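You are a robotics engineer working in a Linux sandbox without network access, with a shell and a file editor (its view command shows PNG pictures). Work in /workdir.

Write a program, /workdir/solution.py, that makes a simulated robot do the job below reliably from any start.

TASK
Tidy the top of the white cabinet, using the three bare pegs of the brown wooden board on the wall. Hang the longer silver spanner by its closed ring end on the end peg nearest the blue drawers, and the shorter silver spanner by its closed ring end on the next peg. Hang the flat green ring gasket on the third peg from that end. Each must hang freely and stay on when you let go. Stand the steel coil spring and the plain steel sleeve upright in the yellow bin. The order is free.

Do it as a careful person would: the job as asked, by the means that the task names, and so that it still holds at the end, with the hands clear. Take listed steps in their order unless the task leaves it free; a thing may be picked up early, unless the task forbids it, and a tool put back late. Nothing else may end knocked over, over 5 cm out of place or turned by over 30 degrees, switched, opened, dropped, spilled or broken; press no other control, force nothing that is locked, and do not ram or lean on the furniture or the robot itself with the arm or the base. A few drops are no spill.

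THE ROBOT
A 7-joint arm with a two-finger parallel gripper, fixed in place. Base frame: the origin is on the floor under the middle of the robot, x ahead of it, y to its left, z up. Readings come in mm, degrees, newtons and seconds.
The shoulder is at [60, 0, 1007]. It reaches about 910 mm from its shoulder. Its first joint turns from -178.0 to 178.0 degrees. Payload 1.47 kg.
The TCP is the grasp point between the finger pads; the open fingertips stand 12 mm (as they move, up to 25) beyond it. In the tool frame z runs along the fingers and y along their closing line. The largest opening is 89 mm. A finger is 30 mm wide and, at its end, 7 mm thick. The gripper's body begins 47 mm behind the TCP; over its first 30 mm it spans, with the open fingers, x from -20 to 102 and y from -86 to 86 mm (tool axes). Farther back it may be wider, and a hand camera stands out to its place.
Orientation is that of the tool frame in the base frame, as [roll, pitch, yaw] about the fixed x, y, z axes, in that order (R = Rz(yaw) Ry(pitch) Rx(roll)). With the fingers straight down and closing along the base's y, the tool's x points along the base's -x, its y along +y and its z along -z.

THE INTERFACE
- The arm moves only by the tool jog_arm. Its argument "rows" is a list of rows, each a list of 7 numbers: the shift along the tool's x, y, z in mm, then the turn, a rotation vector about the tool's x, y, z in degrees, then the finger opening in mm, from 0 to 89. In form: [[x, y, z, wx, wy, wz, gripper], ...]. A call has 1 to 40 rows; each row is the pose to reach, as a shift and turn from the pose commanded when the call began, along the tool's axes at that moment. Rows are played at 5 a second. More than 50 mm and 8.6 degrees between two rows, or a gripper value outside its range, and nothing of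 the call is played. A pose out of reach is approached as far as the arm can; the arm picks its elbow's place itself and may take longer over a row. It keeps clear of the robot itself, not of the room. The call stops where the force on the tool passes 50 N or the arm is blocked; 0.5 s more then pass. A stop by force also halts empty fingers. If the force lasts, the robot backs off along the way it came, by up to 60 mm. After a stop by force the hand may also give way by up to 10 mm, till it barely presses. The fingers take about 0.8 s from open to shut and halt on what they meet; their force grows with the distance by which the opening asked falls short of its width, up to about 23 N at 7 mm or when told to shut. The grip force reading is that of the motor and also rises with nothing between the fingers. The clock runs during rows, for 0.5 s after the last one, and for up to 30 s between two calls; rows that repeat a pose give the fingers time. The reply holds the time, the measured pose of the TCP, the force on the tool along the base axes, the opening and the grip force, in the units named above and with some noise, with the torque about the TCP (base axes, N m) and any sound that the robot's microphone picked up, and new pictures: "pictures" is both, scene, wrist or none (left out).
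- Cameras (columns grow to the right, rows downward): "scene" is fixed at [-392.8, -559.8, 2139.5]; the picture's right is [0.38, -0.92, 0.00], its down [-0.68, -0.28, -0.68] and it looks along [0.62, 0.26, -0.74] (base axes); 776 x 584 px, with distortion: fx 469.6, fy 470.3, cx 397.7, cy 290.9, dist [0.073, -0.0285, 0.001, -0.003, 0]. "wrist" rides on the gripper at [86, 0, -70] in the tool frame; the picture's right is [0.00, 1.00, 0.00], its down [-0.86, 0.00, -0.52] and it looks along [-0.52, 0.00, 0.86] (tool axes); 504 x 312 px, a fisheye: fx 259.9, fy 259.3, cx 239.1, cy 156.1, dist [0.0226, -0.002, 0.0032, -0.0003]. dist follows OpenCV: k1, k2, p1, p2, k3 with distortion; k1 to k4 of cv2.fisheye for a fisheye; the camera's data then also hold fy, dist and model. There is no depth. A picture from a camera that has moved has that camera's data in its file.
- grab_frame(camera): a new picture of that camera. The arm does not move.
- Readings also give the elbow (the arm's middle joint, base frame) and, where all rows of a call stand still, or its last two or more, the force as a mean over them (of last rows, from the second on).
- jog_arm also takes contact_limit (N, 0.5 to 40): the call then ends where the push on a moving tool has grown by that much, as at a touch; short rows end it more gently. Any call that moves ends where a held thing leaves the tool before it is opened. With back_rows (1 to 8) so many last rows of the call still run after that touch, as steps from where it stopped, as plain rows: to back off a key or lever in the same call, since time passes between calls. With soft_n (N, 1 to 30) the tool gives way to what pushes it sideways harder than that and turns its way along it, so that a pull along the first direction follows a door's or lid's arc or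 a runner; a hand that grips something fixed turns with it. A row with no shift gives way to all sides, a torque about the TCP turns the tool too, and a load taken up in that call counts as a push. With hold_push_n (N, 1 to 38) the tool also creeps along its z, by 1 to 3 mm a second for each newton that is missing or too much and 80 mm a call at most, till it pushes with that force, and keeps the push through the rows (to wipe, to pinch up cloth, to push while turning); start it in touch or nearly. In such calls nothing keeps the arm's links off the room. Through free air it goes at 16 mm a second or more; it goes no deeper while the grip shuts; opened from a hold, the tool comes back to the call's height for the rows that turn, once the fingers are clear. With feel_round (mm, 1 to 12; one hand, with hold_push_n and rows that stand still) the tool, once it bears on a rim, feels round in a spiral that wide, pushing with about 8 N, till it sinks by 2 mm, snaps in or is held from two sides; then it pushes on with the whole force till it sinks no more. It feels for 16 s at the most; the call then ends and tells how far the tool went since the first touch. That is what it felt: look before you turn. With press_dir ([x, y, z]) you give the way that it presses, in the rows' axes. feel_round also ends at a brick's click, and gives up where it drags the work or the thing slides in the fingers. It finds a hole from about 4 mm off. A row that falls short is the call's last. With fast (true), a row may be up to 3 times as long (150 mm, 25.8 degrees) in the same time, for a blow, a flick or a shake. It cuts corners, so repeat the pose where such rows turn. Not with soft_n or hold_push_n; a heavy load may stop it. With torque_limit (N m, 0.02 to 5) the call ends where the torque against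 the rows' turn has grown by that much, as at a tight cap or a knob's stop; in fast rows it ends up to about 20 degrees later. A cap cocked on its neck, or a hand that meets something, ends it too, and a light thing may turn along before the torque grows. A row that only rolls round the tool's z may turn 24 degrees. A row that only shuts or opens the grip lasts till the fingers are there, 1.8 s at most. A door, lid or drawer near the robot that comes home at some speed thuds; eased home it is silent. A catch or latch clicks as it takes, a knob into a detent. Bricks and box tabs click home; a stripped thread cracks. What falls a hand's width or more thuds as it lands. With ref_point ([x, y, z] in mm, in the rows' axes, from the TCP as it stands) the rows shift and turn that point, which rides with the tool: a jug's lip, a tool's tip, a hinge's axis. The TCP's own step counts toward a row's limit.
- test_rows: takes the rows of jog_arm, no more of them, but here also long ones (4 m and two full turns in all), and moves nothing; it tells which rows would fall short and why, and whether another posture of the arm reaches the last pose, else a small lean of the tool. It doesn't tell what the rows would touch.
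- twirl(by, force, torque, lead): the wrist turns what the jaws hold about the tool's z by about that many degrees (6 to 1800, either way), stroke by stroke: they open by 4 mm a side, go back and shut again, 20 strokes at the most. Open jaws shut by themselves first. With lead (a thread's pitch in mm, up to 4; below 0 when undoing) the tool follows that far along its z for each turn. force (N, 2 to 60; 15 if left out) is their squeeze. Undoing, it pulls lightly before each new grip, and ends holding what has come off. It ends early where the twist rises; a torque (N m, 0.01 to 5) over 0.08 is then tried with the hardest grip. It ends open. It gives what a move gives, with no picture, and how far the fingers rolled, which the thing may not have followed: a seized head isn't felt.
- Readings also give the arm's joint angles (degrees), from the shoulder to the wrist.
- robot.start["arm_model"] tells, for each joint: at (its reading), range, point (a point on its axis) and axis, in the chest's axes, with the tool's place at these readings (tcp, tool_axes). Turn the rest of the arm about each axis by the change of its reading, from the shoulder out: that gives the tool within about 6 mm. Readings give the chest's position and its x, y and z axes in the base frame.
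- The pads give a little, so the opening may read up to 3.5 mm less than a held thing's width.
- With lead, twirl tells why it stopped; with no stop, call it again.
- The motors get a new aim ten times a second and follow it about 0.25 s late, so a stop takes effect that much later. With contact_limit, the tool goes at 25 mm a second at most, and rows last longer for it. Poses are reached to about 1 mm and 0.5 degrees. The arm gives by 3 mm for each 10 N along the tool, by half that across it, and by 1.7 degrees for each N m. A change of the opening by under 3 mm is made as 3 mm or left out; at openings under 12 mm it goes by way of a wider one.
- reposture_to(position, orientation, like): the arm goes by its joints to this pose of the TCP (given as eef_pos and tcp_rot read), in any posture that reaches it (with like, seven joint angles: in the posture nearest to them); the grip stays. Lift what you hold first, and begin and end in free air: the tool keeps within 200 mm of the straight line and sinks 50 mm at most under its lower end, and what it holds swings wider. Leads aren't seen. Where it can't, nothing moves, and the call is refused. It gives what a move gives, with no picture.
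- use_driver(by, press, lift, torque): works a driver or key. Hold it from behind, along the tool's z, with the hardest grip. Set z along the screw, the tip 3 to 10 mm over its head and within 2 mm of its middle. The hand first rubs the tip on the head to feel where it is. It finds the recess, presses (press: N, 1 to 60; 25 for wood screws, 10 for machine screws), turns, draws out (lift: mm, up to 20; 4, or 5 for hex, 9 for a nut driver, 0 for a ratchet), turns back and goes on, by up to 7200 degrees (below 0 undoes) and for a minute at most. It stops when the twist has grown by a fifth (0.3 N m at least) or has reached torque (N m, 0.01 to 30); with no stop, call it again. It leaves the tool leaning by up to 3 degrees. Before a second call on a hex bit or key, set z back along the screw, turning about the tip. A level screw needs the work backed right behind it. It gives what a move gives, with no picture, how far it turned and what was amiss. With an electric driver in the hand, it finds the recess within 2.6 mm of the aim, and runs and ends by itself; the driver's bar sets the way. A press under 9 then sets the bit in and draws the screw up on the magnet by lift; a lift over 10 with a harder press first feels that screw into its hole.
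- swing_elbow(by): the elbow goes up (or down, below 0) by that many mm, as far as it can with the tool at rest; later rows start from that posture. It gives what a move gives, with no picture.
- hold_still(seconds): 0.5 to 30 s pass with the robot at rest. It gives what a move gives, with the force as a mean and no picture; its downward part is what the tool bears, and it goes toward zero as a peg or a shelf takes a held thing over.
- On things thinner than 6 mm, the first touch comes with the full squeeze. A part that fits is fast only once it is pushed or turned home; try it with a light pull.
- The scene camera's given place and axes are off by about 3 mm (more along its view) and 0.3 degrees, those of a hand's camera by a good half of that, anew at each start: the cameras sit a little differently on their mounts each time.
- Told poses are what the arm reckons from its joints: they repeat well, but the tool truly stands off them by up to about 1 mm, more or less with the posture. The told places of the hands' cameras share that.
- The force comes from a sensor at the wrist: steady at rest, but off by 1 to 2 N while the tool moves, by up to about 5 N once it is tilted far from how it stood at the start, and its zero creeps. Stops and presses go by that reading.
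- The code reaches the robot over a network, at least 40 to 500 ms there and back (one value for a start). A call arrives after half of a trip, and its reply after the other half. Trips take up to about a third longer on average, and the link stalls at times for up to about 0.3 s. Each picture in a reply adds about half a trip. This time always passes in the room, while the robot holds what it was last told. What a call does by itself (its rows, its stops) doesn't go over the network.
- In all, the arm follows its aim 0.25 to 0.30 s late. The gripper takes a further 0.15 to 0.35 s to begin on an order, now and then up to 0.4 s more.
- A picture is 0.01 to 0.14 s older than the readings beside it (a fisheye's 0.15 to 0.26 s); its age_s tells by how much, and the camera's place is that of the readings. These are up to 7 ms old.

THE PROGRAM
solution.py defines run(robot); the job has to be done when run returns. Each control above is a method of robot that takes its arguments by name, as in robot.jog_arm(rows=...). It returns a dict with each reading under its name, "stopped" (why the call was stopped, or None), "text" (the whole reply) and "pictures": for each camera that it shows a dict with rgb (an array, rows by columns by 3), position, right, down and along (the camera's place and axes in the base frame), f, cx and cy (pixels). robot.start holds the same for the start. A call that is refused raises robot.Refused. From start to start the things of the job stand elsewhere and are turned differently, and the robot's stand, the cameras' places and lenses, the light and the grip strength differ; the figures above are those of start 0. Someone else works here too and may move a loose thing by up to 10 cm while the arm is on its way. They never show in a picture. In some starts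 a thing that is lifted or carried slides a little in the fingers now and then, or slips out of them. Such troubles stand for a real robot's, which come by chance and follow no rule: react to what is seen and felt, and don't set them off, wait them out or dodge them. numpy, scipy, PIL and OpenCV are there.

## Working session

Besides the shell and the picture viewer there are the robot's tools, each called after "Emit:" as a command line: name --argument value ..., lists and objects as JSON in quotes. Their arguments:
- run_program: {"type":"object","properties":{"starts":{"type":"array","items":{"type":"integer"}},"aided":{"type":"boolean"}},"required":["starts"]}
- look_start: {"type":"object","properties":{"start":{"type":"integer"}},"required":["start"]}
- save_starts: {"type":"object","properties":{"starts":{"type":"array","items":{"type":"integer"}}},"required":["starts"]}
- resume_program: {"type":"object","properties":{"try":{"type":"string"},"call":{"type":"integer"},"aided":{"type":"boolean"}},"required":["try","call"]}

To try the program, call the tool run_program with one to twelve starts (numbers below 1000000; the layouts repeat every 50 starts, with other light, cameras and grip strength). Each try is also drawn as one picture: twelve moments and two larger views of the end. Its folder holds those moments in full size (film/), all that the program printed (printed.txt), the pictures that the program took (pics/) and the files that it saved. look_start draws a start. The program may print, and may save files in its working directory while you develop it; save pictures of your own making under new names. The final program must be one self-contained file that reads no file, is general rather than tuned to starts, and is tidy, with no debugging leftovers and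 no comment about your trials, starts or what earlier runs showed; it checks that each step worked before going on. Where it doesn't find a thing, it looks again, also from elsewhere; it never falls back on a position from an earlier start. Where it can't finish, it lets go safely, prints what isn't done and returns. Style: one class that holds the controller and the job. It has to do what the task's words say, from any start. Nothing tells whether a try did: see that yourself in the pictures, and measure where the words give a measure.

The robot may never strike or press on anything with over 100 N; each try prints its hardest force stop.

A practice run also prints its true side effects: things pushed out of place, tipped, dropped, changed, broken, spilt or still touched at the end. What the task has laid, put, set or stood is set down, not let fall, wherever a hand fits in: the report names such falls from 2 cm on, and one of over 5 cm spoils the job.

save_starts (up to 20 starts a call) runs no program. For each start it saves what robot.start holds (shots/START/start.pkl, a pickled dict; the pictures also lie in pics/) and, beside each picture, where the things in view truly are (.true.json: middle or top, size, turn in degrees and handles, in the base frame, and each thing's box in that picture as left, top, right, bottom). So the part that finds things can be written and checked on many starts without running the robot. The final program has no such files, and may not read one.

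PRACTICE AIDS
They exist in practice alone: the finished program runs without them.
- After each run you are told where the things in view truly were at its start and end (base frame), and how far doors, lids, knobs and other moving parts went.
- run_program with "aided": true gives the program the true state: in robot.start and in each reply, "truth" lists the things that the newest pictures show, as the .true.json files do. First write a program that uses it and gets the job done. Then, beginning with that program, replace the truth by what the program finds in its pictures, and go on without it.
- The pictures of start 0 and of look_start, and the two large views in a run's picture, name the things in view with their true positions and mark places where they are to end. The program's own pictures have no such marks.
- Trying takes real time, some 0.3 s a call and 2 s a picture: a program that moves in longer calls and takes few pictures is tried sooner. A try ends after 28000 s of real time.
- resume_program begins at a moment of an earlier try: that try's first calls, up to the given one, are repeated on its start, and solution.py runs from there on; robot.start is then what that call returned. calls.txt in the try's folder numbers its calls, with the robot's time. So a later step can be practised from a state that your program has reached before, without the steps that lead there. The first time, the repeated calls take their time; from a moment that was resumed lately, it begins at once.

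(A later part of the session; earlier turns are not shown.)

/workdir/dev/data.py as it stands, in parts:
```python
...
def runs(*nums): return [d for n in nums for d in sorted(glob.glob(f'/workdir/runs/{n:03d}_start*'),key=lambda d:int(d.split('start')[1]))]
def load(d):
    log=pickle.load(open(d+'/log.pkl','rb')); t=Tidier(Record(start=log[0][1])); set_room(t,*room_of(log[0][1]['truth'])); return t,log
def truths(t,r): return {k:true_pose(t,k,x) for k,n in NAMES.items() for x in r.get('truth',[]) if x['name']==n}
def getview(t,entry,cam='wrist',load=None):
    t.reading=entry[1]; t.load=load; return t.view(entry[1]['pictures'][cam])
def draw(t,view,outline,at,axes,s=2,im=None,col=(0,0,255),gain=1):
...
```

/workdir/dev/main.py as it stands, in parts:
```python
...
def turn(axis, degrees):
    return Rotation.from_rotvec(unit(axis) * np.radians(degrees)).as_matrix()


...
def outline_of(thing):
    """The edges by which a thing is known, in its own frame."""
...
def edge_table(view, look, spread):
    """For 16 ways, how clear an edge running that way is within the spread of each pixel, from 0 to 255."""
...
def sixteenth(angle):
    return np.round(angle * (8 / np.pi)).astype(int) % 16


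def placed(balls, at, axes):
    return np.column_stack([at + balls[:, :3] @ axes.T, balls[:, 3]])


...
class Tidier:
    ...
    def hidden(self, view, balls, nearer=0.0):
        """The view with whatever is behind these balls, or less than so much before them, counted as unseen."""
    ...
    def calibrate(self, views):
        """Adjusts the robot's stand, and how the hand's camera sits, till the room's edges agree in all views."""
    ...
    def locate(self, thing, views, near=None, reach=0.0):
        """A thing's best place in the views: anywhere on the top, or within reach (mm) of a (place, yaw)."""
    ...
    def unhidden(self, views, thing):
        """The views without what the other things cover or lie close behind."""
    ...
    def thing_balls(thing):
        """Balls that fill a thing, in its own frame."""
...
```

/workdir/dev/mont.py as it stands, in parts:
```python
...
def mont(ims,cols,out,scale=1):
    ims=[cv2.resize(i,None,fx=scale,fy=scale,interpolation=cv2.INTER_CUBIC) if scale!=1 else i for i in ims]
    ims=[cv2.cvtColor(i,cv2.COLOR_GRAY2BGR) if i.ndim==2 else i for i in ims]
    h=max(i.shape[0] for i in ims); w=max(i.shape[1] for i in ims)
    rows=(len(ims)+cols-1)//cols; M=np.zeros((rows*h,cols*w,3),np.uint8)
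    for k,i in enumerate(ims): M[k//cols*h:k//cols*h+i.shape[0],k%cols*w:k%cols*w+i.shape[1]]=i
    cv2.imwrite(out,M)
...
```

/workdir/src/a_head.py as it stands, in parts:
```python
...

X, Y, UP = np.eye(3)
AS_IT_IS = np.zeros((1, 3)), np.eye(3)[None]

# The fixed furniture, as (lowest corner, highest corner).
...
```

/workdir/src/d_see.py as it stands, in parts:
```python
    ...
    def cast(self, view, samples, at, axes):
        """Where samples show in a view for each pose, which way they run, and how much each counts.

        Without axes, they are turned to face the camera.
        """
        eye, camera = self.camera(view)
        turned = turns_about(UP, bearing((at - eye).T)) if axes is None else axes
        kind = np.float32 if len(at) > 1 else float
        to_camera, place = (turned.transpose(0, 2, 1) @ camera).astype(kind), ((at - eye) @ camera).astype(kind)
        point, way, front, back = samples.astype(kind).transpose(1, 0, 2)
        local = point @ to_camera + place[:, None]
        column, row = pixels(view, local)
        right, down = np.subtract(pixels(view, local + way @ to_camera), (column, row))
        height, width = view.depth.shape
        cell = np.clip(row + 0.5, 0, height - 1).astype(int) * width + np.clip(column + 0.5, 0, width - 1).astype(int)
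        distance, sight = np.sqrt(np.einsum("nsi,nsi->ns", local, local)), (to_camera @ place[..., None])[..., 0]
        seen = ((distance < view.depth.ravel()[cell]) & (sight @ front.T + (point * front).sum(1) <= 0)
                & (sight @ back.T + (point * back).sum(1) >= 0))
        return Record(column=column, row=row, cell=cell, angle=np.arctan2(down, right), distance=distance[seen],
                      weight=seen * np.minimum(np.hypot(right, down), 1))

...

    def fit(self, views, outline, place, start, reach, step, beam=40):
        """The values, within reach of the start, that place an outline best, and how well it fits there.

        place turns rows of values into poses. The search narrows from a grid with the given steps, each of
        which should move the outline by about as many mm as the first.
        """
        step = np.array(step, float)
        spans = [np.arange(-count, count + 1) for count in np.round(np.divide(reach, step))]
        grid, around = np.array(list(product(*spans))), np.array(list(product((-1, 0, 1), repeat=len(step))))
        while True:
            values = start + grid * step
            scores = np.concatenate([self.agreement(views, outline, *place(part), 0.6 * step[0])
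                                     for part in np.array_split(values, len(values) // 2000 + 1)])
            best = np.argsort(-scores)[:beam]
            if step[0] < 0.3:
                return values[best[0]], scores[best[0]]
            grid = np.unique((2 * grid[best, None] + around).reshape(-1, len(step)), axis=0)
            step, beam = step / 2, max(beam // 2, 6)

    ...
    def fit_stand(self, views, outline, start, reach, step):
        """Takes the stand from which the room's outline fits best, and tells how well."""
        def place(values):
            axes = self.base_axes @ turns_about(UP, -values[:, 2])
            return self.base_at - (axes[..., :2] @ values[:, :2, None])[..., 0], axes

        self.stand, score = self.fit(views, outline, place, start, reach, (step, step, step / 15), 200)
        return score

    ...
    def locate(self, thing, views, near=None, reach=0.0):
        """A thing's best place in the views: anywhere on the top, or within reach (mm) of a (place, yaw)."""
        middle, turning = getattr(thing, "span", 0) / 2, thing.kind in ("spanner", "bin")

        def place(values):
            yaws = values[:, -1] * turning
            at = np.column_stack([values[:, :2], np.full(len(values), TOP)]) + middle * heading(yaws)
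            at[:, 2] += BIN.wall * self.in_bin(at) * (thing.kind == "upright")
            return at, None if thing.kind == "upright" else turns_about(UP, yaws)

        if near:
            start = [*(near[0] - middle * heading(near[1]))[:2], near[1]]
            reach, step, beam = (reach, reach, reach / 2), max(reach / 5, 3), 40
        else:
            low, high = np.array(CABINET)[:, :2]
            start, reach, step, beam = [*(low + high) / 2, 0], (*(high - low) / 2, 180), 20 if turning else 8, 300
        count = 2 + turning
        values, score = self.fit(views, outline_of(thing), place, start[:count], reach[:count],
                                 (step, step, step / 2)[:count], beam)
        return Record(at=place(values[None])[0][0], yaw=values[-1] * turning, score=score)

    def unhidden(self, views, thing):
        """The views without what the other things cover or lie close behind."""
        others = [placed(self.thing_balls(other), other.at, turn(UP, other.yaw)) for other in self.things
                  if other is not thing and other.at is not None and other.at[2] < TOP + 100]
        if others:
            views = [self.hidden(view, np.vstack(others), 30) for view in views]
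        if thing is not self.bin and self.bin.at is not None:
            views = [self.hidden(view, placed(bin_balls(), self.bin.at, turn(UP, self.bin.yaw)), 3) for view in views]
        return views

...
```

```bash
cd /workdir && for f in aided collect off data showlog t5 t4 feas; do echo "=== $f"; cat dev/$f.py; done; cat dev/two.sh; cat solution.py; sed -n 266,276p src/c_motion.py; ls runs
```

```text
=== aided
import sys,os,time,pickle,traceback; sys.path.insert(0,'/workdir/dev')
os.environ['OMP_NUM_THREADS']='1'
from off import *
from lib import room_of
np.set_printoptions(precision=1,suppress=True,linewidth=200)
class Logged(Tidier):
    def __init__(s,robot):
        s.log=[('start',robot.start,None)]; s.out=open('calls.log','w'); super().__init__(robot)
    def note(s,*a): print(*a,file=s.out,flush=True)
    def call(s,control,**kw):
        tag='>'.join(f.name for f in traceback.extract_stack()[:-1] if f.filename.endswith(('main.py','aided.py')) and f.name not in('run','work','do','call'))
        t0=time.time()
        try: return super().call(control,**kw)
        except s.robot.Refused as e: s.note('REFUSED',e,kw); raise
        finally:
            r=s.reading
            pass
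            s.log.append((tag,r,s.state()))
            s.note(len(s.log)-1,tag,control,len(kw.get('rows',())),'t',r['time'],'at',s.pose[0],'q',np.round(r['joint angles']).astype(int),'F',r['force'],'w',r['gripper_width'],r['stopped'] or '','real %.1f'%(time.time()-t0))
    def keep(s,r):
        tag='>'.join(f.name for f in traceback.extract_stack()[:-1] if f.filename.endswith(('main.py','aided.py')) and f.name not in('run','work','do','call'))
        s.log.append((tag,{**s.reading,**r},s.state())); s.note(len(s.log)-1,tag,list(r['pictures']))
    def state(s): return dict(base_at=s.base_at.copy(),base_axes=s.base_axes.copy(),load=s.load and (s.load.thing.name,s.load.hold.offset,s.load.hold.frame),things={x.name:(None if x.at is None else np.array(x.at),x.yaw) for x in s.things+[s.bin]})
    def save(s): pickle.dump(s.log,open('log.pkl','wb'))
class Aided(Logged):
    def picture(s,cam):
        r=s.robot.grab_frame(camera=cam); s.truth={t['name']:t for t in r['truth']}; s.keep(r)
    def learn(s):
        for k,n in NAMES.items():
            th=getattr(s,k)
            if n in s.truth and not (s.load and s.load.thing is th) and not (getattr(th,'done',0) and th.kind!='upright'):
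                at,yaw=true_pose(s,k,s.truth[n])
                if th.at is not None and np.linalg.norm(at-th.at)>3: print('  moved',k,th.at,'->',at,'tilt',s.truth[n]['tilt'])
                th.at,th.yaw=at,yaw
    def see_again(s,thing): s.picture('wrist'); s.learn()
    def see_ring(s):
        s.picture('wrist'); th=s.load.thing; key=[k for k in NAMES if getattr(s,k) is th][0]
        ring,axes=s.ring_as_taken(th,s.load.hold); T=s.truth.get(NAMES[key])
        if T:
            at,fr=s.pose; c=(s.base_at+s.base_axes@T['centre']-at)@fr
            print('  in hand',key,c,'expected',ring-X*{'long':123.3,'short':83.7,'gasket':0}[key],'tilt',T['tilt'],'tool tilt %.1f'%np.degrees(np.arccos(-fr[2,2])))
        return ring,axes
    def survey(s):
        for x,y,d,tilts in ((-20,-720,380,(35,25,45,15)),(170,-720,370,(62,52,72)),(170,-930,370,(62,52,72)),(120,-1120,380,(62,52,72)),(-20,-980,380,(40,50,30))):
            target=np.array([x,y,TOP]); radial=bearing(target-s.base_at)
            ok=s.face(target,d,[(radial*k,t) for t in tilts for k in (0.5,0,1,1.5)])
            if ok: s.see_again(None)
            else: print('no view',y)
    def work(s):
        s.truth={t['name']:t for t in s.reading['truth']}
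        set_room(s,*room_of(s.reading['truth'])); s.learn()
        s.tips=[np.array([-k*130,-69,1400.])-LIP_WAY*21 for k in range(3)]
        for az in (105,70):
            if s.face(np.array([-130,-40,1370.]),300,[(az,t) for t in (82,75,100)]): s.picture('wrist')
        s.survey(); s.picture('scene'); s.learn()
        for n in range(9):
            todo=[x for x in s.things if not x.done and x.at is not None]
            if not todo: break
            t0=time.time(); p=s.next_plan(todo)
            if not p: print('NOPLAN'); break
            print(p.thing.name,'tilt %.0f'%np.degrees(np.arccos(min(1,-p.hold.frame[2,2]))),'cost %.0f'%p.hold.cost,'merit %.0f'%p.merit,'park' if p.later else '','plan %.0fs'%(time.time()-t0),'call',len(s.log))
            try: s.do(p)
            except Setback as e:
                print('SETBACK',e,'call',len(s.log)); s.picture('wrist'); s.picture('scene')
                if s.load: break
                s.back_out(); s.survey()
        s.picture('scene')
def run(robot):
    s=Aided(robot); t0=time.time()
    try: s.work()
    finally: s.save(); print('real %.0fs robot %.0fs calls %d'%(time.time()-t0,s.reading['time'],len(s.log)))
=== collect
from aided import *
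class Collect(Aided):
    def work(s):
        s.truth={t['name']:t for t in s.reading['truth']}
        set_room(s,*room_of(s.reading['truth'])); s.learn()
        s.tips=[np.array([-k*130,-69,1400.])-LIP_WAY*21 for k in range(3)]
        for az in (105,70):
            if s.face(np.array([-130,-40,1370.]),300,[(az,t) for t in (82,75,100)]): s.picture('wrist')
        s.survey(); s.picture('scene'); s.learn()
        for th in (s.spring,s.sleeve):
            if th.at is None: print('unseen',th.name); continue
            target=th.at+UP*30; radial=bearing(target-s.base_at)
            if s.face(target,230,[(radial*k,t) for t in (45,55,65,35,75) for k in (1,0.5,0,1.5)]): s.see_again(th)
            else: print('no near view',th.name)
def run(robot):
    s=Collect(robot); t0=time.time()
    try: s.work()
    finally: s.save()
=== off
import sys,time,pickle,json,warnings; warnings.simplefilter('ignore')
sys.path.insert(0,'/workdir/dev')
import numpy as np, glob
from ov import load as load_shot
np.set_printoptions(precision=0,suppress=True,linewidth=200)
def source(): return ''.join(open(f).read() for f in sorted(glob.glob('/workdir/src/[a-z]_*.py')))
open('/workdir/dev/main.py','w').write(source())
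from main import *
NAMES={'long':'twenty-two millimeter ring spanner','short':'fourteen millimeter ring spanner','gasket':'ring gasket','sleeve':'sleeve for shrinking','spring':'seal spring','bin':'yellow parts bin'}
def set_room(t,O,W):
    t.base_axes=W.T.copy(); t.base_at=-W.T@(O+W[:,1]*40)
def true_pose(t,key,th):
    c=t.base_at+t.base_axes@np.array(th['centre']); yaw=th['yaw']+bearing(t.base_axes[:,0]); z=th['foot_top_z'][0]
    c[2]=z
    if key=='long': yaw+=180; c=c+heading(yaw)*123.3
    if key=='short': yaw+=180; c=c+heading(yaw)*83.7
    if key=='bin': yaw-=90; c=c+heading(yaw)*4
    return c,(yaw+180)%360-180
def make(i):
    st,T,O,W=load_shot(i)
    t=Tidier(Record(start=st)); set_room(t,O,W)
    for k,n in NAMES.items():
        th=getattr(t,k); th.at,th.yaw=true_pose(t,k,T[n])
    t.tips=[np.array([-k*130,-69,1400.])-LIP_WAY*21 for k in range(3)]
    return t
=== data
import sys,glob,pickle; sys.path.insert(0,'/workdir/dev')
from off import *
from lib import room_of
from mont import mont
def runs(*nums): return [d for n in nums for d in sorted(glob.glob(f'/workdir/runs/{n:03d}_start*'),key=lambda d:int(d.split('start')[1]))]
def load(d):
    log=pickle.load(open(d+'/log.pkl','rb')); t=Tidier(Record(start=log[0][1])); set_room(t,*room_of(log[0][1]['truth'])); return t,log
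def truths(t,r): return {k:true_pose(t,k,x) for k,n in NAMES.items() for x in r.get('truth',[]) if x['name']==n}
def getview(t,entry,cam='wrist',load=None):
    t.reading=entry[1]; t.load=load; return t.view(entry[1]['pictures'][cam])
def draw(t,view,outline,at,axes,s=2,im=None,col=(0,0,255),gain=1):
    if im is None:
        im=cv2.resize(np.clip(view.rgb[...,::-1]*float(gain),0,255).astype(np.uint8),None,fx=s,fy=s,interpolation=cv2.INTER_CUBIC)
        m=cv2.resize((view.depth<1e5).astype(np.uint8),None,fx=s,fy=s,interpolation=cv2.INTER_NEAREST)
        cv2.drawContours(im,cv2.findContours(m,cv2.RETR_LIST,cv2.CHAIN_APPROX_SIMPLE)[0],-1,(255,128,0),1)
    eye,cam=t.camera(view)
    if axes is None: axes=turn(UP,bearing(at-eye)+1e-6)
    for look,sm in outline:
        P=at+sm[:,0]@axes.T; ok=(((P-eye)*(sm[:,2]@axes.T)).sum(1)<=0)&(((P-eye)*(sm[:,3]@axes.T)).sum(1)>=0)
        u,v=pixels(view,(P[ok]-eye)@cam)
        for a,b in zip(u,v):
            if abs(a)<2000 and abs(b)<2000: cv2.circle(im,(int(((a+.5)*s-.5)*16),int(((b+.5)*s-.5)*16)),16,col,-1,cv2.LINE_AA,4)
    return im
=== showlog
import sys,pickle,cv2; sys.path.insert(0,'/workdir/dev')
from mont import mont
import glob
def L(run):
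    run=str(run); a,*b=run.split('_')
    return pickle.load(open(glob.glob(f'/workdir/runs/{int(a):03d}_start{b[0] if b else "*"}')[0]+'/log.pkl','rb'))
if __name__=='__main__':
    log=L(sys.argv[1]); lo,hi=int(sys.argv[2]),int(sys.argv[3]); pat=sys.argv[4] if len(sys.argv)>4 else ''
    ims=[]
    for k,(tag,r,st) in enumerate(log):
        if lo<=k<=hi and 'wrist' in r.get('pictures',{}) and pat in tag:
            im=r['pictures']['wrist']['rgb'][...,::-1].copy(); cv2.putText(im,f'{k} {tag[:30]}',(5,305),0,0.45,(0,255,255),1); ims.append(im)
    mont(ims,3 if len(ims)<13 else 4,'/tmp/m.png',1)
=== t5
import sys; sys.path.insert(0,'/workdir/dev')
from data import *
np.set_printoptions(precision=0)
for d in runs(12,13,14)[int(sys.argv[1])::2]:
    t,log=load(d); T={}; E=[]
    for e in log[1:]:
        if e[0].startswith('take'): break
        T.update(truths(t,e[1]))
        if 'wrist' in e[1].get('pictures',{}): E.append(e)
    V=[getview(t,e) for e in E]; s=d.split('start')[1].rjust(3); t0=time.time()
    t.calibrate(V[:7]); N=V[7:]; V=V[2:7]
    for k in ('bin','gasket','long','short','sleeve','spring'):
        th=getattr(t,k); U=t.unhidden(V,th); f=t.locate(th,U)
        if k=='bin': f=max([f,t.locate(th,U,(f.at,f.yaw+180),12)],key=lambda f:f.score)
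        th.at,th.yaw=f.at,f.yaw; e=np.linalg.norm(f.at-T[k][0]); ey=abs((f.yaw-T[k][1]+180)%360-180)
        s+=f' |{k[:3]} {f.score:.2f} {e:.0f}'+(f' {ey:.0f}' if th.kind in('bin','spanner') else '')
        if k!='bin':
            B=placed(t.thing_balls(th),T[k][0],turn(UP,T[k][1])); B[:,3]+=8
            g=t.locate(th,[t.hidden(v,B,200) for v in U]); s+=f' ({g.score:.2f})'
        if N and k in('spring','sleeve'):
            g=t.locate(th,t.unhidden([N[k=='sleeve']],th),(f.at,0),20); o=t.locate(t.sleeve if k=='spring' else t.spring,[N[k=='sleeve']],(f.at,0),40); s+=f' near {g.score:.2f} {np.linalg.norm(g.at-T[k][0]):.0f} other {o.score:.2f}'
    print(s,f'{time.time()-t0:.0f}s',flush=True)
    if len(sys.argv)>2: print('      ',[np.array(p)[[0,1,3,4]] for p in t.coloured_things(t.unhidden(V,None))])
=== t4
import sys; sys.path.insert(0,'/workdir/dev')
from data import *
np.set_printoptions(precision=1)
S=[(str(i),load_shot(i)) for i in range(30)]
def scene_outline(): return [('warm',box(BOARD,40)),('cold',box(np.add(DRAWERS,((float(sys.argv[2]),0,0),(0,0,0))),70)),('light',room_outline()[1][1][::2])]
def go(name,st,O,W,log=None):
    t=Tidier(Record(start=st)); set_room(t,O,W); true=t.stand; t.stand=(0,0,0); t0=time.time()
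    V=[t.view(st['pictures']['scene'])]
    sc=t.fit_stand(V,scene_outline(),(-450,-600,0),(400,400,180),50); s=f'{name} {sc:.2f} {t.stand-true}'
    keep=t.stand; t.stand=(0,0,0); s+=' alt %.2f'%t.fit_stand(V,scene_outline(),(-450,-600,true[2]+180),(400,400,150),50); t.stand=keep
    if log and 0:
        E=[e for e in log[1:] if 'wrist' in e[1].get('pictures',{})][:7]; V=[getview(t,e) for e in E]
        sc=t.fit_stand(V[:2],room_outline(),t.stand,(30,30,2),10); s+=f' board {sc:.2f} {t.stand-true}'
        t.calibrate(V); s+=f' cal {t.stand-true} {t.agreement(V,room_outline(),*AS_IT_IS,0)[0]:.2f}'
    return s
out=[go(n,x[0],x[2],x[3]) for n,x in S[int(sys.argv[1])::2]]
for k in range(0,len(out),3): print(' | '.join(out[k:k+3]))
out=[]
for d in runs(14)[int(sys.argv[1])::2]:
    t,log=load(d); out.append(go(d.split('start')[1],log[0][1],*room_of(log[0][1]['truth']),log))
print(' | '.join(out))
=== feas
import sys; sys.path.insert(0,'/workdir/dev')
from off import *
def tl(h): return int(round(np.degrees(np.arccos(min(1,-h.frame[2,2])))))
for i in map(int,sys.argv[1:]):
    t=make(i); t0=time.time(); s=f'{i:2d} '
    for n in range(12):
        todo=[x for x in t.things if not x.done]
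        if not todo: break
        p=t.next_plan(todo)
        if not p: s+=f' NOPLAN {[x.name for x in todo]}'; break
        th=p.thing; w=t.best_way(t.ways_to_take(th,p.hold))
        s+=f' {th.name.split()[-1][:3] if th.kind!="spanner" else th.name[:4]} t{tl(p.hold)}'+(f'h{p.hold.cost-tl(p.hold)/8:.0f}' if th.kind=='upright' else '')+f' {w.merit:.0f}'
        if p.later:
            w=t.way_to_park(th,p.hold,p.later,th.at); th.at=w.at; th.yaw=bearing(w.axes[:,0]); s+=f' PARK{w.merit:.0f}|'
        else:
            w=t.best_way(t.options(th,p.hold,t.bin_placings(th),2)) if th.kind=='upright' else t.way_to_thread(th,*t.ring_as_taken(th,p.hold)); s+=f'/{w.merit:.0f}|'; th.done=True
            th.at=w.at if th.kind=='upright' else t.tips[th.peg]+(0,45,-20)
    print(s,f'{time.time()-t0:.0f}s',flush=True)
export OMP_NUM_THREADS=1; cd /workdir; python dev/$1.py 0 $2 $3 > /tmp/a.txt 2>&1 & sleep 2; python dev/$1.py 1 $2 $3 > /tmp/b.txt 2>&1; wait; cat /tmp/a.txt /tmp/b.txt
import sys; sys.path.insert(0,'/workdir/dev')
from collect import run

    def grip(self, opening, press=None):
        """Opens or shuts the fingers and tells their opening then. With press (N) they bear on the top meanwhile."""
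        before, self.opening = [0, 0, 0, 0, 0, 0, self.opening], float(opening)
        rows = [[0, 0, 0, 0, 0, 0, self.opening]] * 4
        if press:
            self.call("jog_arm", rows=[before] * 4 + rows, hold_push_n=press, press_dir=(-self.pose[1][2]).tolist())
        else:
            self.call("jog_arm", rows=rows)
        return self.reading["gripper_width"]

003_start3
004_start3
005_start3
006_start3
007_start3
008_start3
009_start3
010_start3
011_start3
012_start3
013_start0
013_start19
013_start4
013_start8
014_start51
014_start52
014_start55
014_start56
014_start57
014_start59
014_start60
014_start61
014_start62
014_start63
014_start64
014_start65
```

View /workdir/start0/pics/000_scene.png

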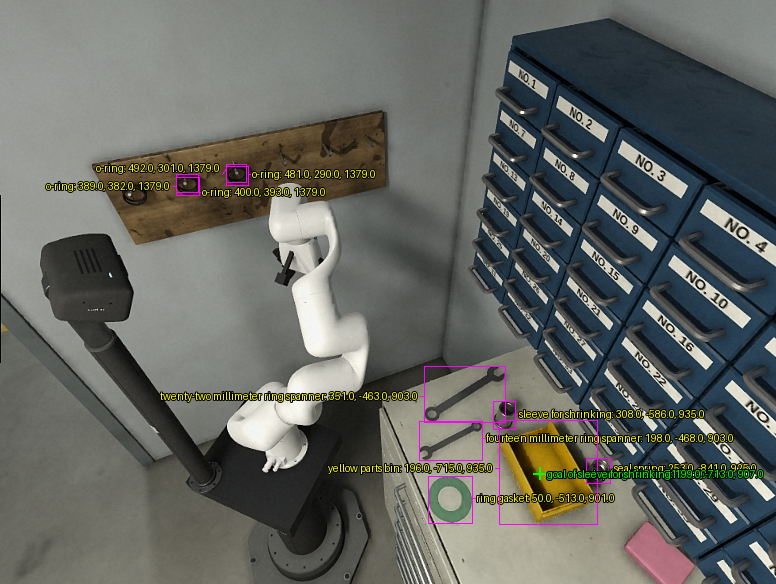

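```bash
cd /workdir && cat dev/mont.py && cat > dev/t6.py <<'EOF'
import sys; sys.path.insert(0,'/workdir/dev')
from data import *
np.set_printoptions(precision=0)
d=[x for x in runs(12,13,14) if x.endswith('start'+sys.argv[1])][0]; key=sys.argv[2]; hide=len(sys.argv)>3
t,log=load(d); T={}; E=[]
for e in log[1:]:
    if e[0].startswith('take'): break
    T.update(truths(t,e[1]))
    if 'wrist' in e[1].get('pictures',{}): E.append(e)
V=[getview(t,e) for e in E]
t.calibrate(V[:7]); V=V[2:7]
for k in ('bin','gasket','long','short','sleeve','spring'):
    th=getattr(t,k)
    if k==key: break
    th.at,th.yaw=T[k]
U=t.unhidden(V,th)
if hide:
    B=placed(t.thing_balls(th),T[k][0],turn(UP,T[k][1])); B[:,3]+=8
    U=[t.hidden(v,B,200) for v in U]
f=t.locate(th,U); g=t.locate(th,U,T[k],6); print(f,g,T[k])
ims=[]
for v in U:
    im=draw(t,v,outline_of(th),f.at,None if th.kind=='upright' else turn(UP,f.yaw),s=1.5)
    ims.append(draw(t,v,outline_of(th),g.at,None if th.kind=='upright' else turn(UP,g.yaw),s=1.5,im=im,col=(0,255,0)))
mont(ims,2,'/tmp/m.png',1)
EOF
python dev/t6.py 55 short
```

```text
import sys,cv2,numpy as np
def mont(ims,cols,out,scale=1):
    ims=[cv2.resize(i,None,fx=scale,fy=scale,interpolation=cv2.INTER_CUBIC) if scale!=1 else i for i in ims]
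    ims=[cv2.cvtColor(i,cv2.COLOR_GRAY2BGR) if i.ndim==2 else i for i in ims]
    h=max(i.shape[0] for i in ims); w=max(i.shape[1] for i in ims)
    rows=(len(ims)+cols-1)//cols; M=np.zeros((rows*h,cols*w,3),np.uint8)
    for k,i in enumerate(ims): M[k//cols*h:k//cols*h+i.shape[0],k%cols*w:k%cols*w+i.shape[1]]=i
    cv2.imwrite(out,M)
if __name__=='__main__':
    ims=[]
    for f in sys.argv[4:]:
        i=cv2.imread(f); cv2.putText(i,f.split('/')[-1][:-4],(5,14),0,0.45,(0,255,255),1); ims.append(i)
    mont(ims,int(sys.argv[2]),sys.argv[1],float(sys.argv[3]))
namespace(at=array([ -65., -657.,  900.]), yaw=np.float64(-181.015625), score=np.float64(0.5720665627280496)) namespace(at=array([-136., -755.,  900.]), yaw=np.float64(-179.8125), score=np.float64(0.5524804906192194)) (array([-137., -754.,  900.]), np.float64(-180.0))
```

View /tmp/m.png

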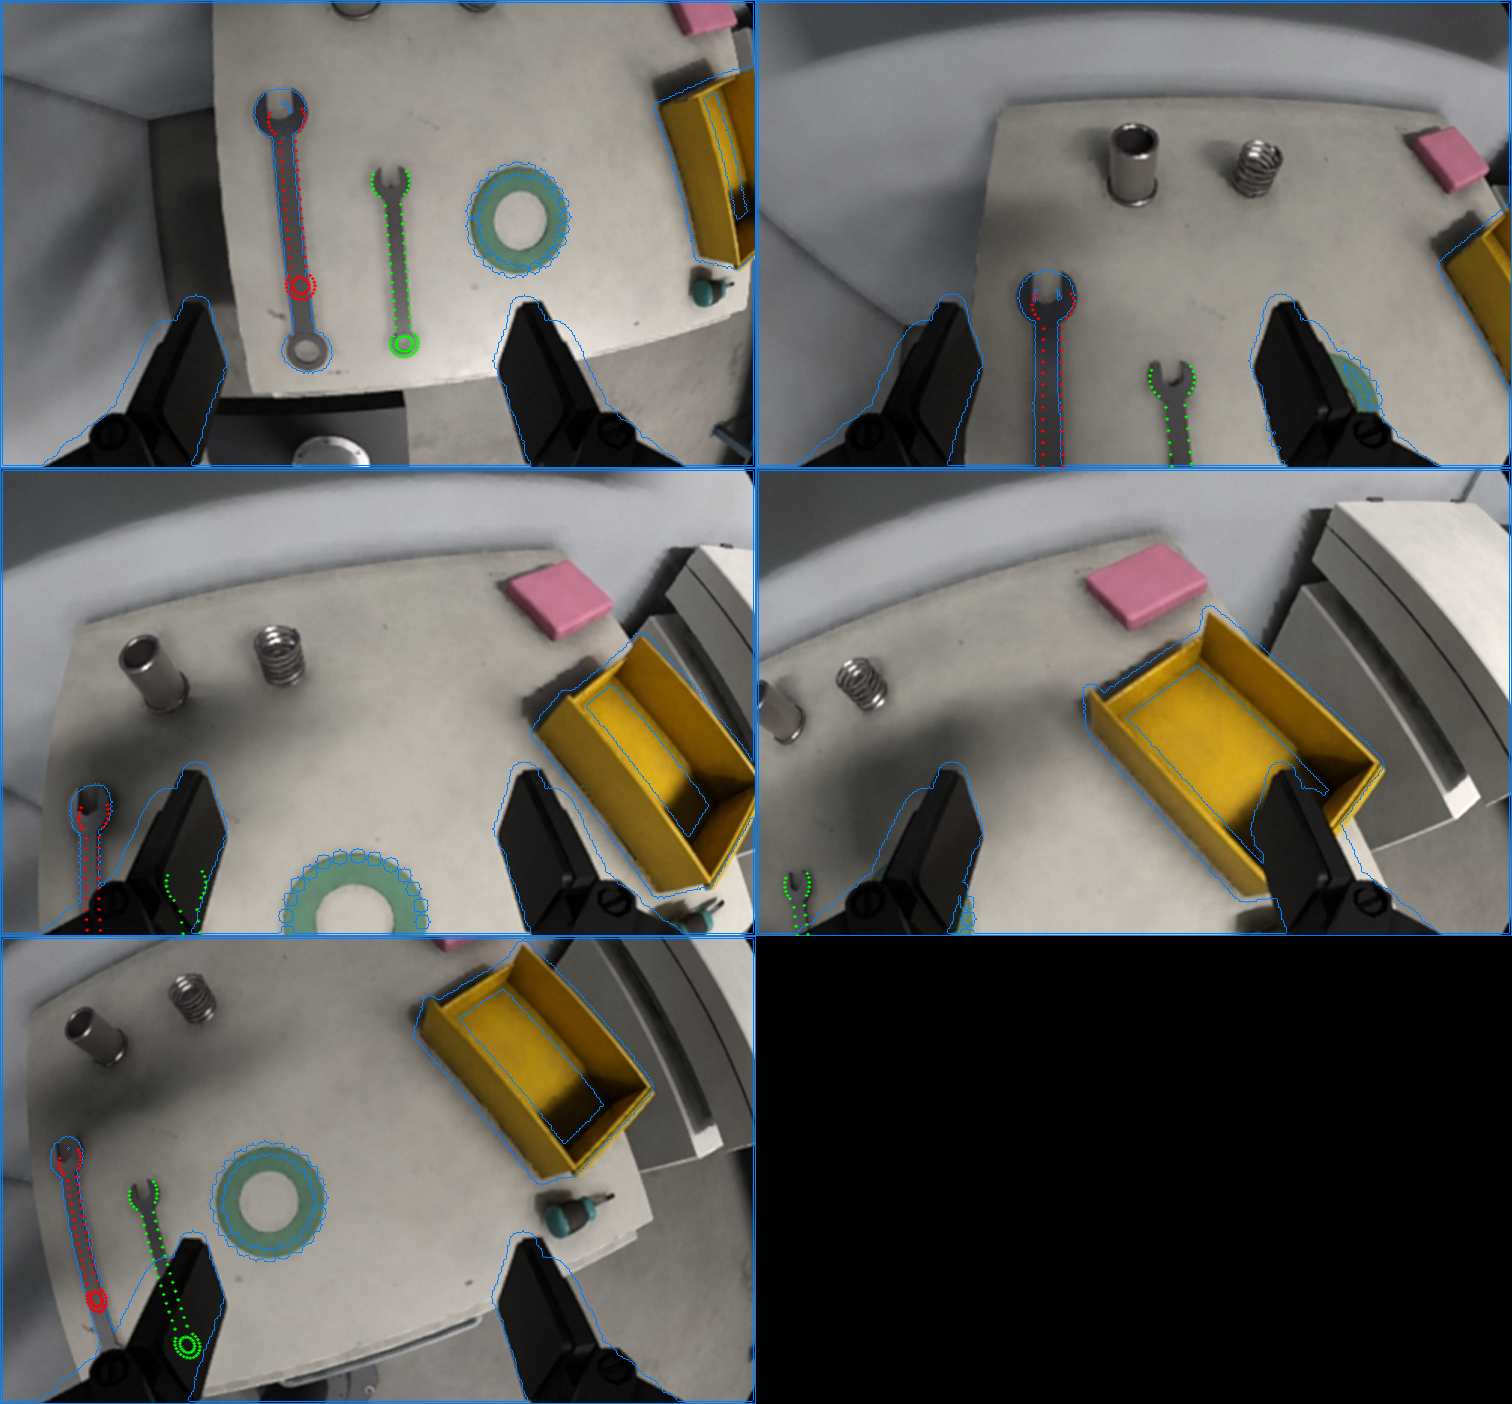

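```bash
cd /workdir && python - <<'EOF'
import re
p='src/d_see.py'; s=open(p).read()
old=s[s.index("        seen = ((distance < view.depth.ravel()[cell])"):s.index("    def fit(self")]
new='''        facing = (sight @ front.T + (point * front).sum(1) <= 0) & (sight @ back.T + (point * back).sum(1) >= 0)
        seen = facing & (distance < view.depth.ravel()[cell])
        return Record(column=column, row=row, cell=cell, angle=np.arctan2(down, right), distance=distance[seen],
                      facing=facing, weight=seen * np.minimum(np.hypot(right, down), 1))

    def agreement(self, views, outline, at, axes, slack, wholly=0.0):
        """How well the pictures bear an outline out at each pose, from 0 to 1, if it may be off by the slack (mm).

        With wholly, edges that should show but are in none of the pictures count so much against it.
        """
        found, weight = np.zeros(len(at)), np.zeros(len(at))
        for look, samples in outline:
            shown, facing = np.zeros((2, len(at), len(samples)), np.float32)
            for view in views:
                cast = self.cast(view, samples, at, axes)
                shown += cast.weight
                facing += cast.facing / len(views)
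                if len(cast.distance):
                    spread = slack * view.f / np.median(cast.distance[::7]) + view.doubt
                    table = edge_table(view, look, max(s for s in (0, 1, 2, 3, 4, 6, 9, 13, 19) if s <= spread + 0.3))
                    found += (cast.weight * table.ravel()[sixteenth(cast.angle) * view.depth.size + cast.cell]).sum(1)
            weight += (shown + 0.08 + wholly * facing * (shown == 0)).sum(1)
        return found / weight / 255

'''
s=s.replace(old,new)
s=s.replace("def fit(self, views, outline, place, start, reach, step, beam=40):","def fit(self, views, outline, place, start, reach, step, beam=40, wholly=0.0):")
s=s.replace("*place(part), 0.6 * step[0])","*place(part), 0.6 * step[0], wholly)")
s=s.replace("(step, step, step / 15), 200)","(step, step, step / 15), 200, WH[0])")
s=s.replace("(step, step, step / 2)[:count], beam)","(step, step, step / 2)[:count], beam, 0 if near else WH[1])")
s=s.replace("self.hidden(view, np.vstack(others), 30)","self.hidden(view, np.vstack(others) + (0, 0, 0, 6), 30)")
open(p,'w').write(s)
p='src/a_head.py'; s=open(p).read(); s=s.replace("X, Y, UP = np.eye(3)\n","X, Y, UP = np.eye(3)\nWH = [0.5, 1.0]\n"); open(p,'w').write(s)
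p='dev/t5.py'; s=open(p).read()
s=s.replace("B[:,3]+=8","B[:,3]+=8+20*(k=='gasket')"); open(p,'w').write(s)
EOF
bash dev/two.sh t5; bash dev/two.sh t4 14
```

```text
  3 |bin 0.62 5 0 |gas 0.58 2 (0.10) |lon 0.44 249 180 (0.38) |sho 0.50 1 1 (0.43) |sle 0.47 1 (0.26) |spr 0.31 338 (0.31) 8s
  4 |bin 0.57 2 0 |gas 0.63 2 (0.09) |lon 0.64 0 0 (0.35) |sho 0.58 0 0 (0.41) |sle 0.49 1 (0.32) |spr 0.40 2 (0.26) 14s
 19 |bin 0.60 1 0 |gas 0.64 1 (0.08) |lon 0.57 1 0 (0.32) |sho 0.55 2 0 (0.39) |sle 0.42 1 (0.22) |spr 0.39 1 (0.26) 13s
 52 |bin 0.54 1 1 |gas 0.57 1 (0.10) |lon 0.58 0 0 (0.36) |sho 0.60 1 0 (0.42) |sle 0.45 2 (0.25) near 0.65 3 other 0.36 |spr 0.39 1 (0.23) near 0.47 2 other 0.33 14s
 56 |bin 0.59 4 0 |gas 0.62 2 (0.11) |lon 0.65 1 1 (0.35) |sho 0.63 1 0 (0.40) |sle 0.51 1 (0.25) near 0.55 1 other 0.42 |spr 0.37 0 (0.28) near 0.40 0 other 0.32 11s
 59 |bin 0.61 1 1 |gas 0.62 1 (0.11) |lon 0.63 1 0 (0.37) |sho 0.57 1 0 (0.45) |sle 0.51 2 (0.24) near 0.48 1 other 0.39 |spr 0.38 2 (0.26) near 0.42 1 other 0.33 11s
 61 |bin 0.62 1 1 |gas 0.60 0 (0.11) |lon 0.61 1 0 (0.36) |sho 0.61 0 0 (0.42) |sle 0.49 1 (0.26) near 0.53 1 other 0.40 |spr 0.35 0 (0.30) near 0.40 2 other 0.31 13s
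 63 |bin 0.57 3 0 |gas 0.63 1 (0.10) |lon 0.62 0 0 (0.36) |sho 0.64 0 0 (0.44) |sle 0.45 2 (0.24) near 0.52 1 other 0.39 |spr 0.44 0 (0.27) near 0.43 0 other 0.33 11s
 65 |bin 0.58 0 0 |gas 0.59 2 (0.10) |lon 0.60 1 0 (0.36) |sho 0.60 2 0 (0.43) |sle 0.46 0 (0.23) near 0.54 1 other 0.39 |spr 0.39 1 (0.27) near 0.41 1 other 0.38 12s
  0 |bin 0.61 2 1 |gas 0.65 0 (0.10) |lon 0.63 1 0 (0.36) |sho 0.53 1 0 (0.43) |sle 0.48 1 (0.22) |spr 0.36 1 (0.26) 14s
  8 |bin 0.57 1 1 |gas 0.61 0 (0.09) |lon 0.57 2 1 (0.36) |sho 0.69 1 0 (0.37) |sle 0.44 1 (0.24) |spr 0.36 2 (0.26) 12s
 51 |bin 0.58 2 0 |gas 0.57 0 (0.12) |lon 0.52 2 0 (0.35) |sho 0.63 1 0 (0.40) |sle 0.50 0 (0.28) near 0.50 2 other 0.39 |spr 0.39 0 (0.26) near 0.35 3 other 0.32 11s
 55 |bin 0.59 1 0 |gas 0.61 1 (0.11) |lon 0.61 2 0 (0.37) |sho 0.55 2 0 (0.43) |sle 0.50 0 (0.24) near 0.54 1 other 0.40 |spr 0.37 1 (0.29) near 0.37 0 other 0.34 11s
 57 |bin 0.55 2 0 |gas 0.58 1 (0.10) |lon 0.62 3 1 (0.35) |sho 0.61 1 0 (0.43) |sle 0.50 1 (0.25) near 0.64 1 other 0.39 |spr 0.37 2 (0.29) near 0.44 1 other 0.31 13s
 60 |bin 0.61 1 1 |gas 0.62 1 (0.09) |lon 0.61 1 0 (0.34) |sho 0.67 0 0 (0.43) |sle 0.46 0 (0.23) near 0.54 1 other 0.39 |spr 0.40 0 (0.28) near 0.48 0 other 0.31 12s
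 62 |bin 0.57 4 0 |gas 0.64 1 (0.11) |lon 0.60 1 0 (0.37) |sho 0.61 1 0 (0.43) |sle 0.51 1 (0.23) near 0.57 1 other 0.38 |spr 0.39 1 (0.25) near 0.40 1 other 0.32 12s
 64 |bin 0.70 2 0 |gas 0.60 1 (0.10) |lon 0.63 2 0 (0.36) |sho 0.56 1 0 (0.42) |sle 0.48 1 (0.23) near 0.50 3 other 0.40 |spr 0.39 1 (0.28) near 0.41 1 other 0.33 13s
0 0.32 [-0.  -4.5 -0. ] alt 0.20 | 2 0.32 [20.3 -4.7 -0.3] alt 0.22 | 4 0.34 [0.4 4.9 0.3] alt 0.21
6 0.28 [ 4.1 10.4 -0.2] alt 0.16 | 8 0.30 [10.9 -6.6 -0.2] alt 0.19 | 10 0.33 [-1.2  1.6  0.3] alt 0.20
12 0.36 [ 0.8 -3.7  0. ] alt 0.20 | 14 0.32 [-6.1  4.3 -0. ] alt 0.18 | 16 0.38 [ 9.  11.5  0.1] alt 0.21
18 0.36 [-2.9  5.3  0. ] alt 0.21 | 20 0.32 [-2.9  2.  -0.1] alt 0.18 | 22 0.34 [ 8.8 -9.  -0.1] alt 0.20
24 0.30 [-6.8 -8.   0.2] alt 0.22 | 26 0.29 [  4.3 -10.   -0.3] alt 0.16 | 28 0.28 [18.8 -7.4  1.5] alt 0.19
51 0.29 [ 2.7  1.2 -0.1] alt 0.17 | 55 0.34 [-3.1 -3.3  0. ] alt 0.22 | 57 0.37 [12.5 -0.2 -0.3] alt 0.17 | 60 0.29 [ 1.   9.  -0.5] alt 0.19 | 62 0.35 [-1.2  4.9  0.1] alt 0.21 | 64 0.34 [-0.8  2.9  0.1] alt 0.18
1 0.33 [8.6 1.7 0.3] alt 0.21 | 3 0.31 [-10.5   4.7  -0.2] alt 0.19 | 5 0.32 [ 8.2  7.8 -0.1] alt 0.20
7 0.36 [-0.  19.5  0. ] alt 0.22 | 9 0.31 [ 1.4 -3.7  0.3] alt 0.19 | 11 0.41 [ 5.7  5.9 -0. ] alt 0.19
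13 0.29 [ 4.5  6.9 -0.1] alt 0.19 | 15 0.26 [ 8.6 -3.6 -0.6] alt 0.16 | 17 0.32 [-1.  -4.7 -0.3] alt 0.20
19 0.31 [  3.9 -23.2   0.1] alt 0.16 | 21 0.30 [ 6.3  7.4 -0.3] alt 0.19 | 23 0.31 [-1.4 -7.  -0.3] alt 0.21
25 0.27 [-1.2 13.7  0.3] alt 0.15 | 27 0.31 [-4.1 -6.3 -0.1] alt 0.18 | 29 0.32 [ 1.4 -6.2 -0.1] alt 0.21
52 0.32 [-0.4  8.4  0.4] alt 0.19 | 56 0.32 [  6.6 -10.1   0.3] alt 0.22 | 59 0.28 [ 1.7 11.3  0.2] alt 0.15 | 61 0.27 [-10.4   2.9  -0.1] alt 0.16 | 63 0.28 [-5.9 -3.3 -0.1] alt 0.18 | 65 0.30 [ 5.5  7.3 -0.5] alt 0.19
```

```bash
cd /workdir && python dev/t6.py 59 short hide && cp /tmp/m.png /tmp/m1.png && python dev/t6.py 3 long && python - <<'EOF'
import cv2
a=cv2.imread('/tmp/m1.png'); b=cv2.imread('/tmp/m.png')
import numpy as np
h=max(a.shape[0],b.shape[0]); pad=lambda x: np.pad(x,((0,h-x.shape[0]),(0,0),(0,0)))
cv2.imwrite('/tmp/m.png',cv2.resize(np.hstack([pad(a),pad(b)]),None,fx=.6,fy=.6,interpolation=cv2.INTER_AREA))
EOF
```

```text
namespace(at=array([ 366., -878.,  900.]), yaw=np.float64(-88.828125), score=np.float64(0.44941626740064566)) namespace(at=array([  36., -736.,  900.]), yaw=np.float64(-7.8125), score=np.float64(0.15337726184629152)) (array([  40., -749.,  900.]), np.float64(-11.0))
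namespace(at=array([ 144., -634.,  900.]), yaw=np.float64(-0.234375), score=np.float64(0.43818093052757934)) namespace(at=array([-107., -634.,  900.]), yaw=np.float64(-179.71875), score=np.float64(0.5875083664695795)) (array([-105., -633.,  900.]), np.float64(-180.0))
```

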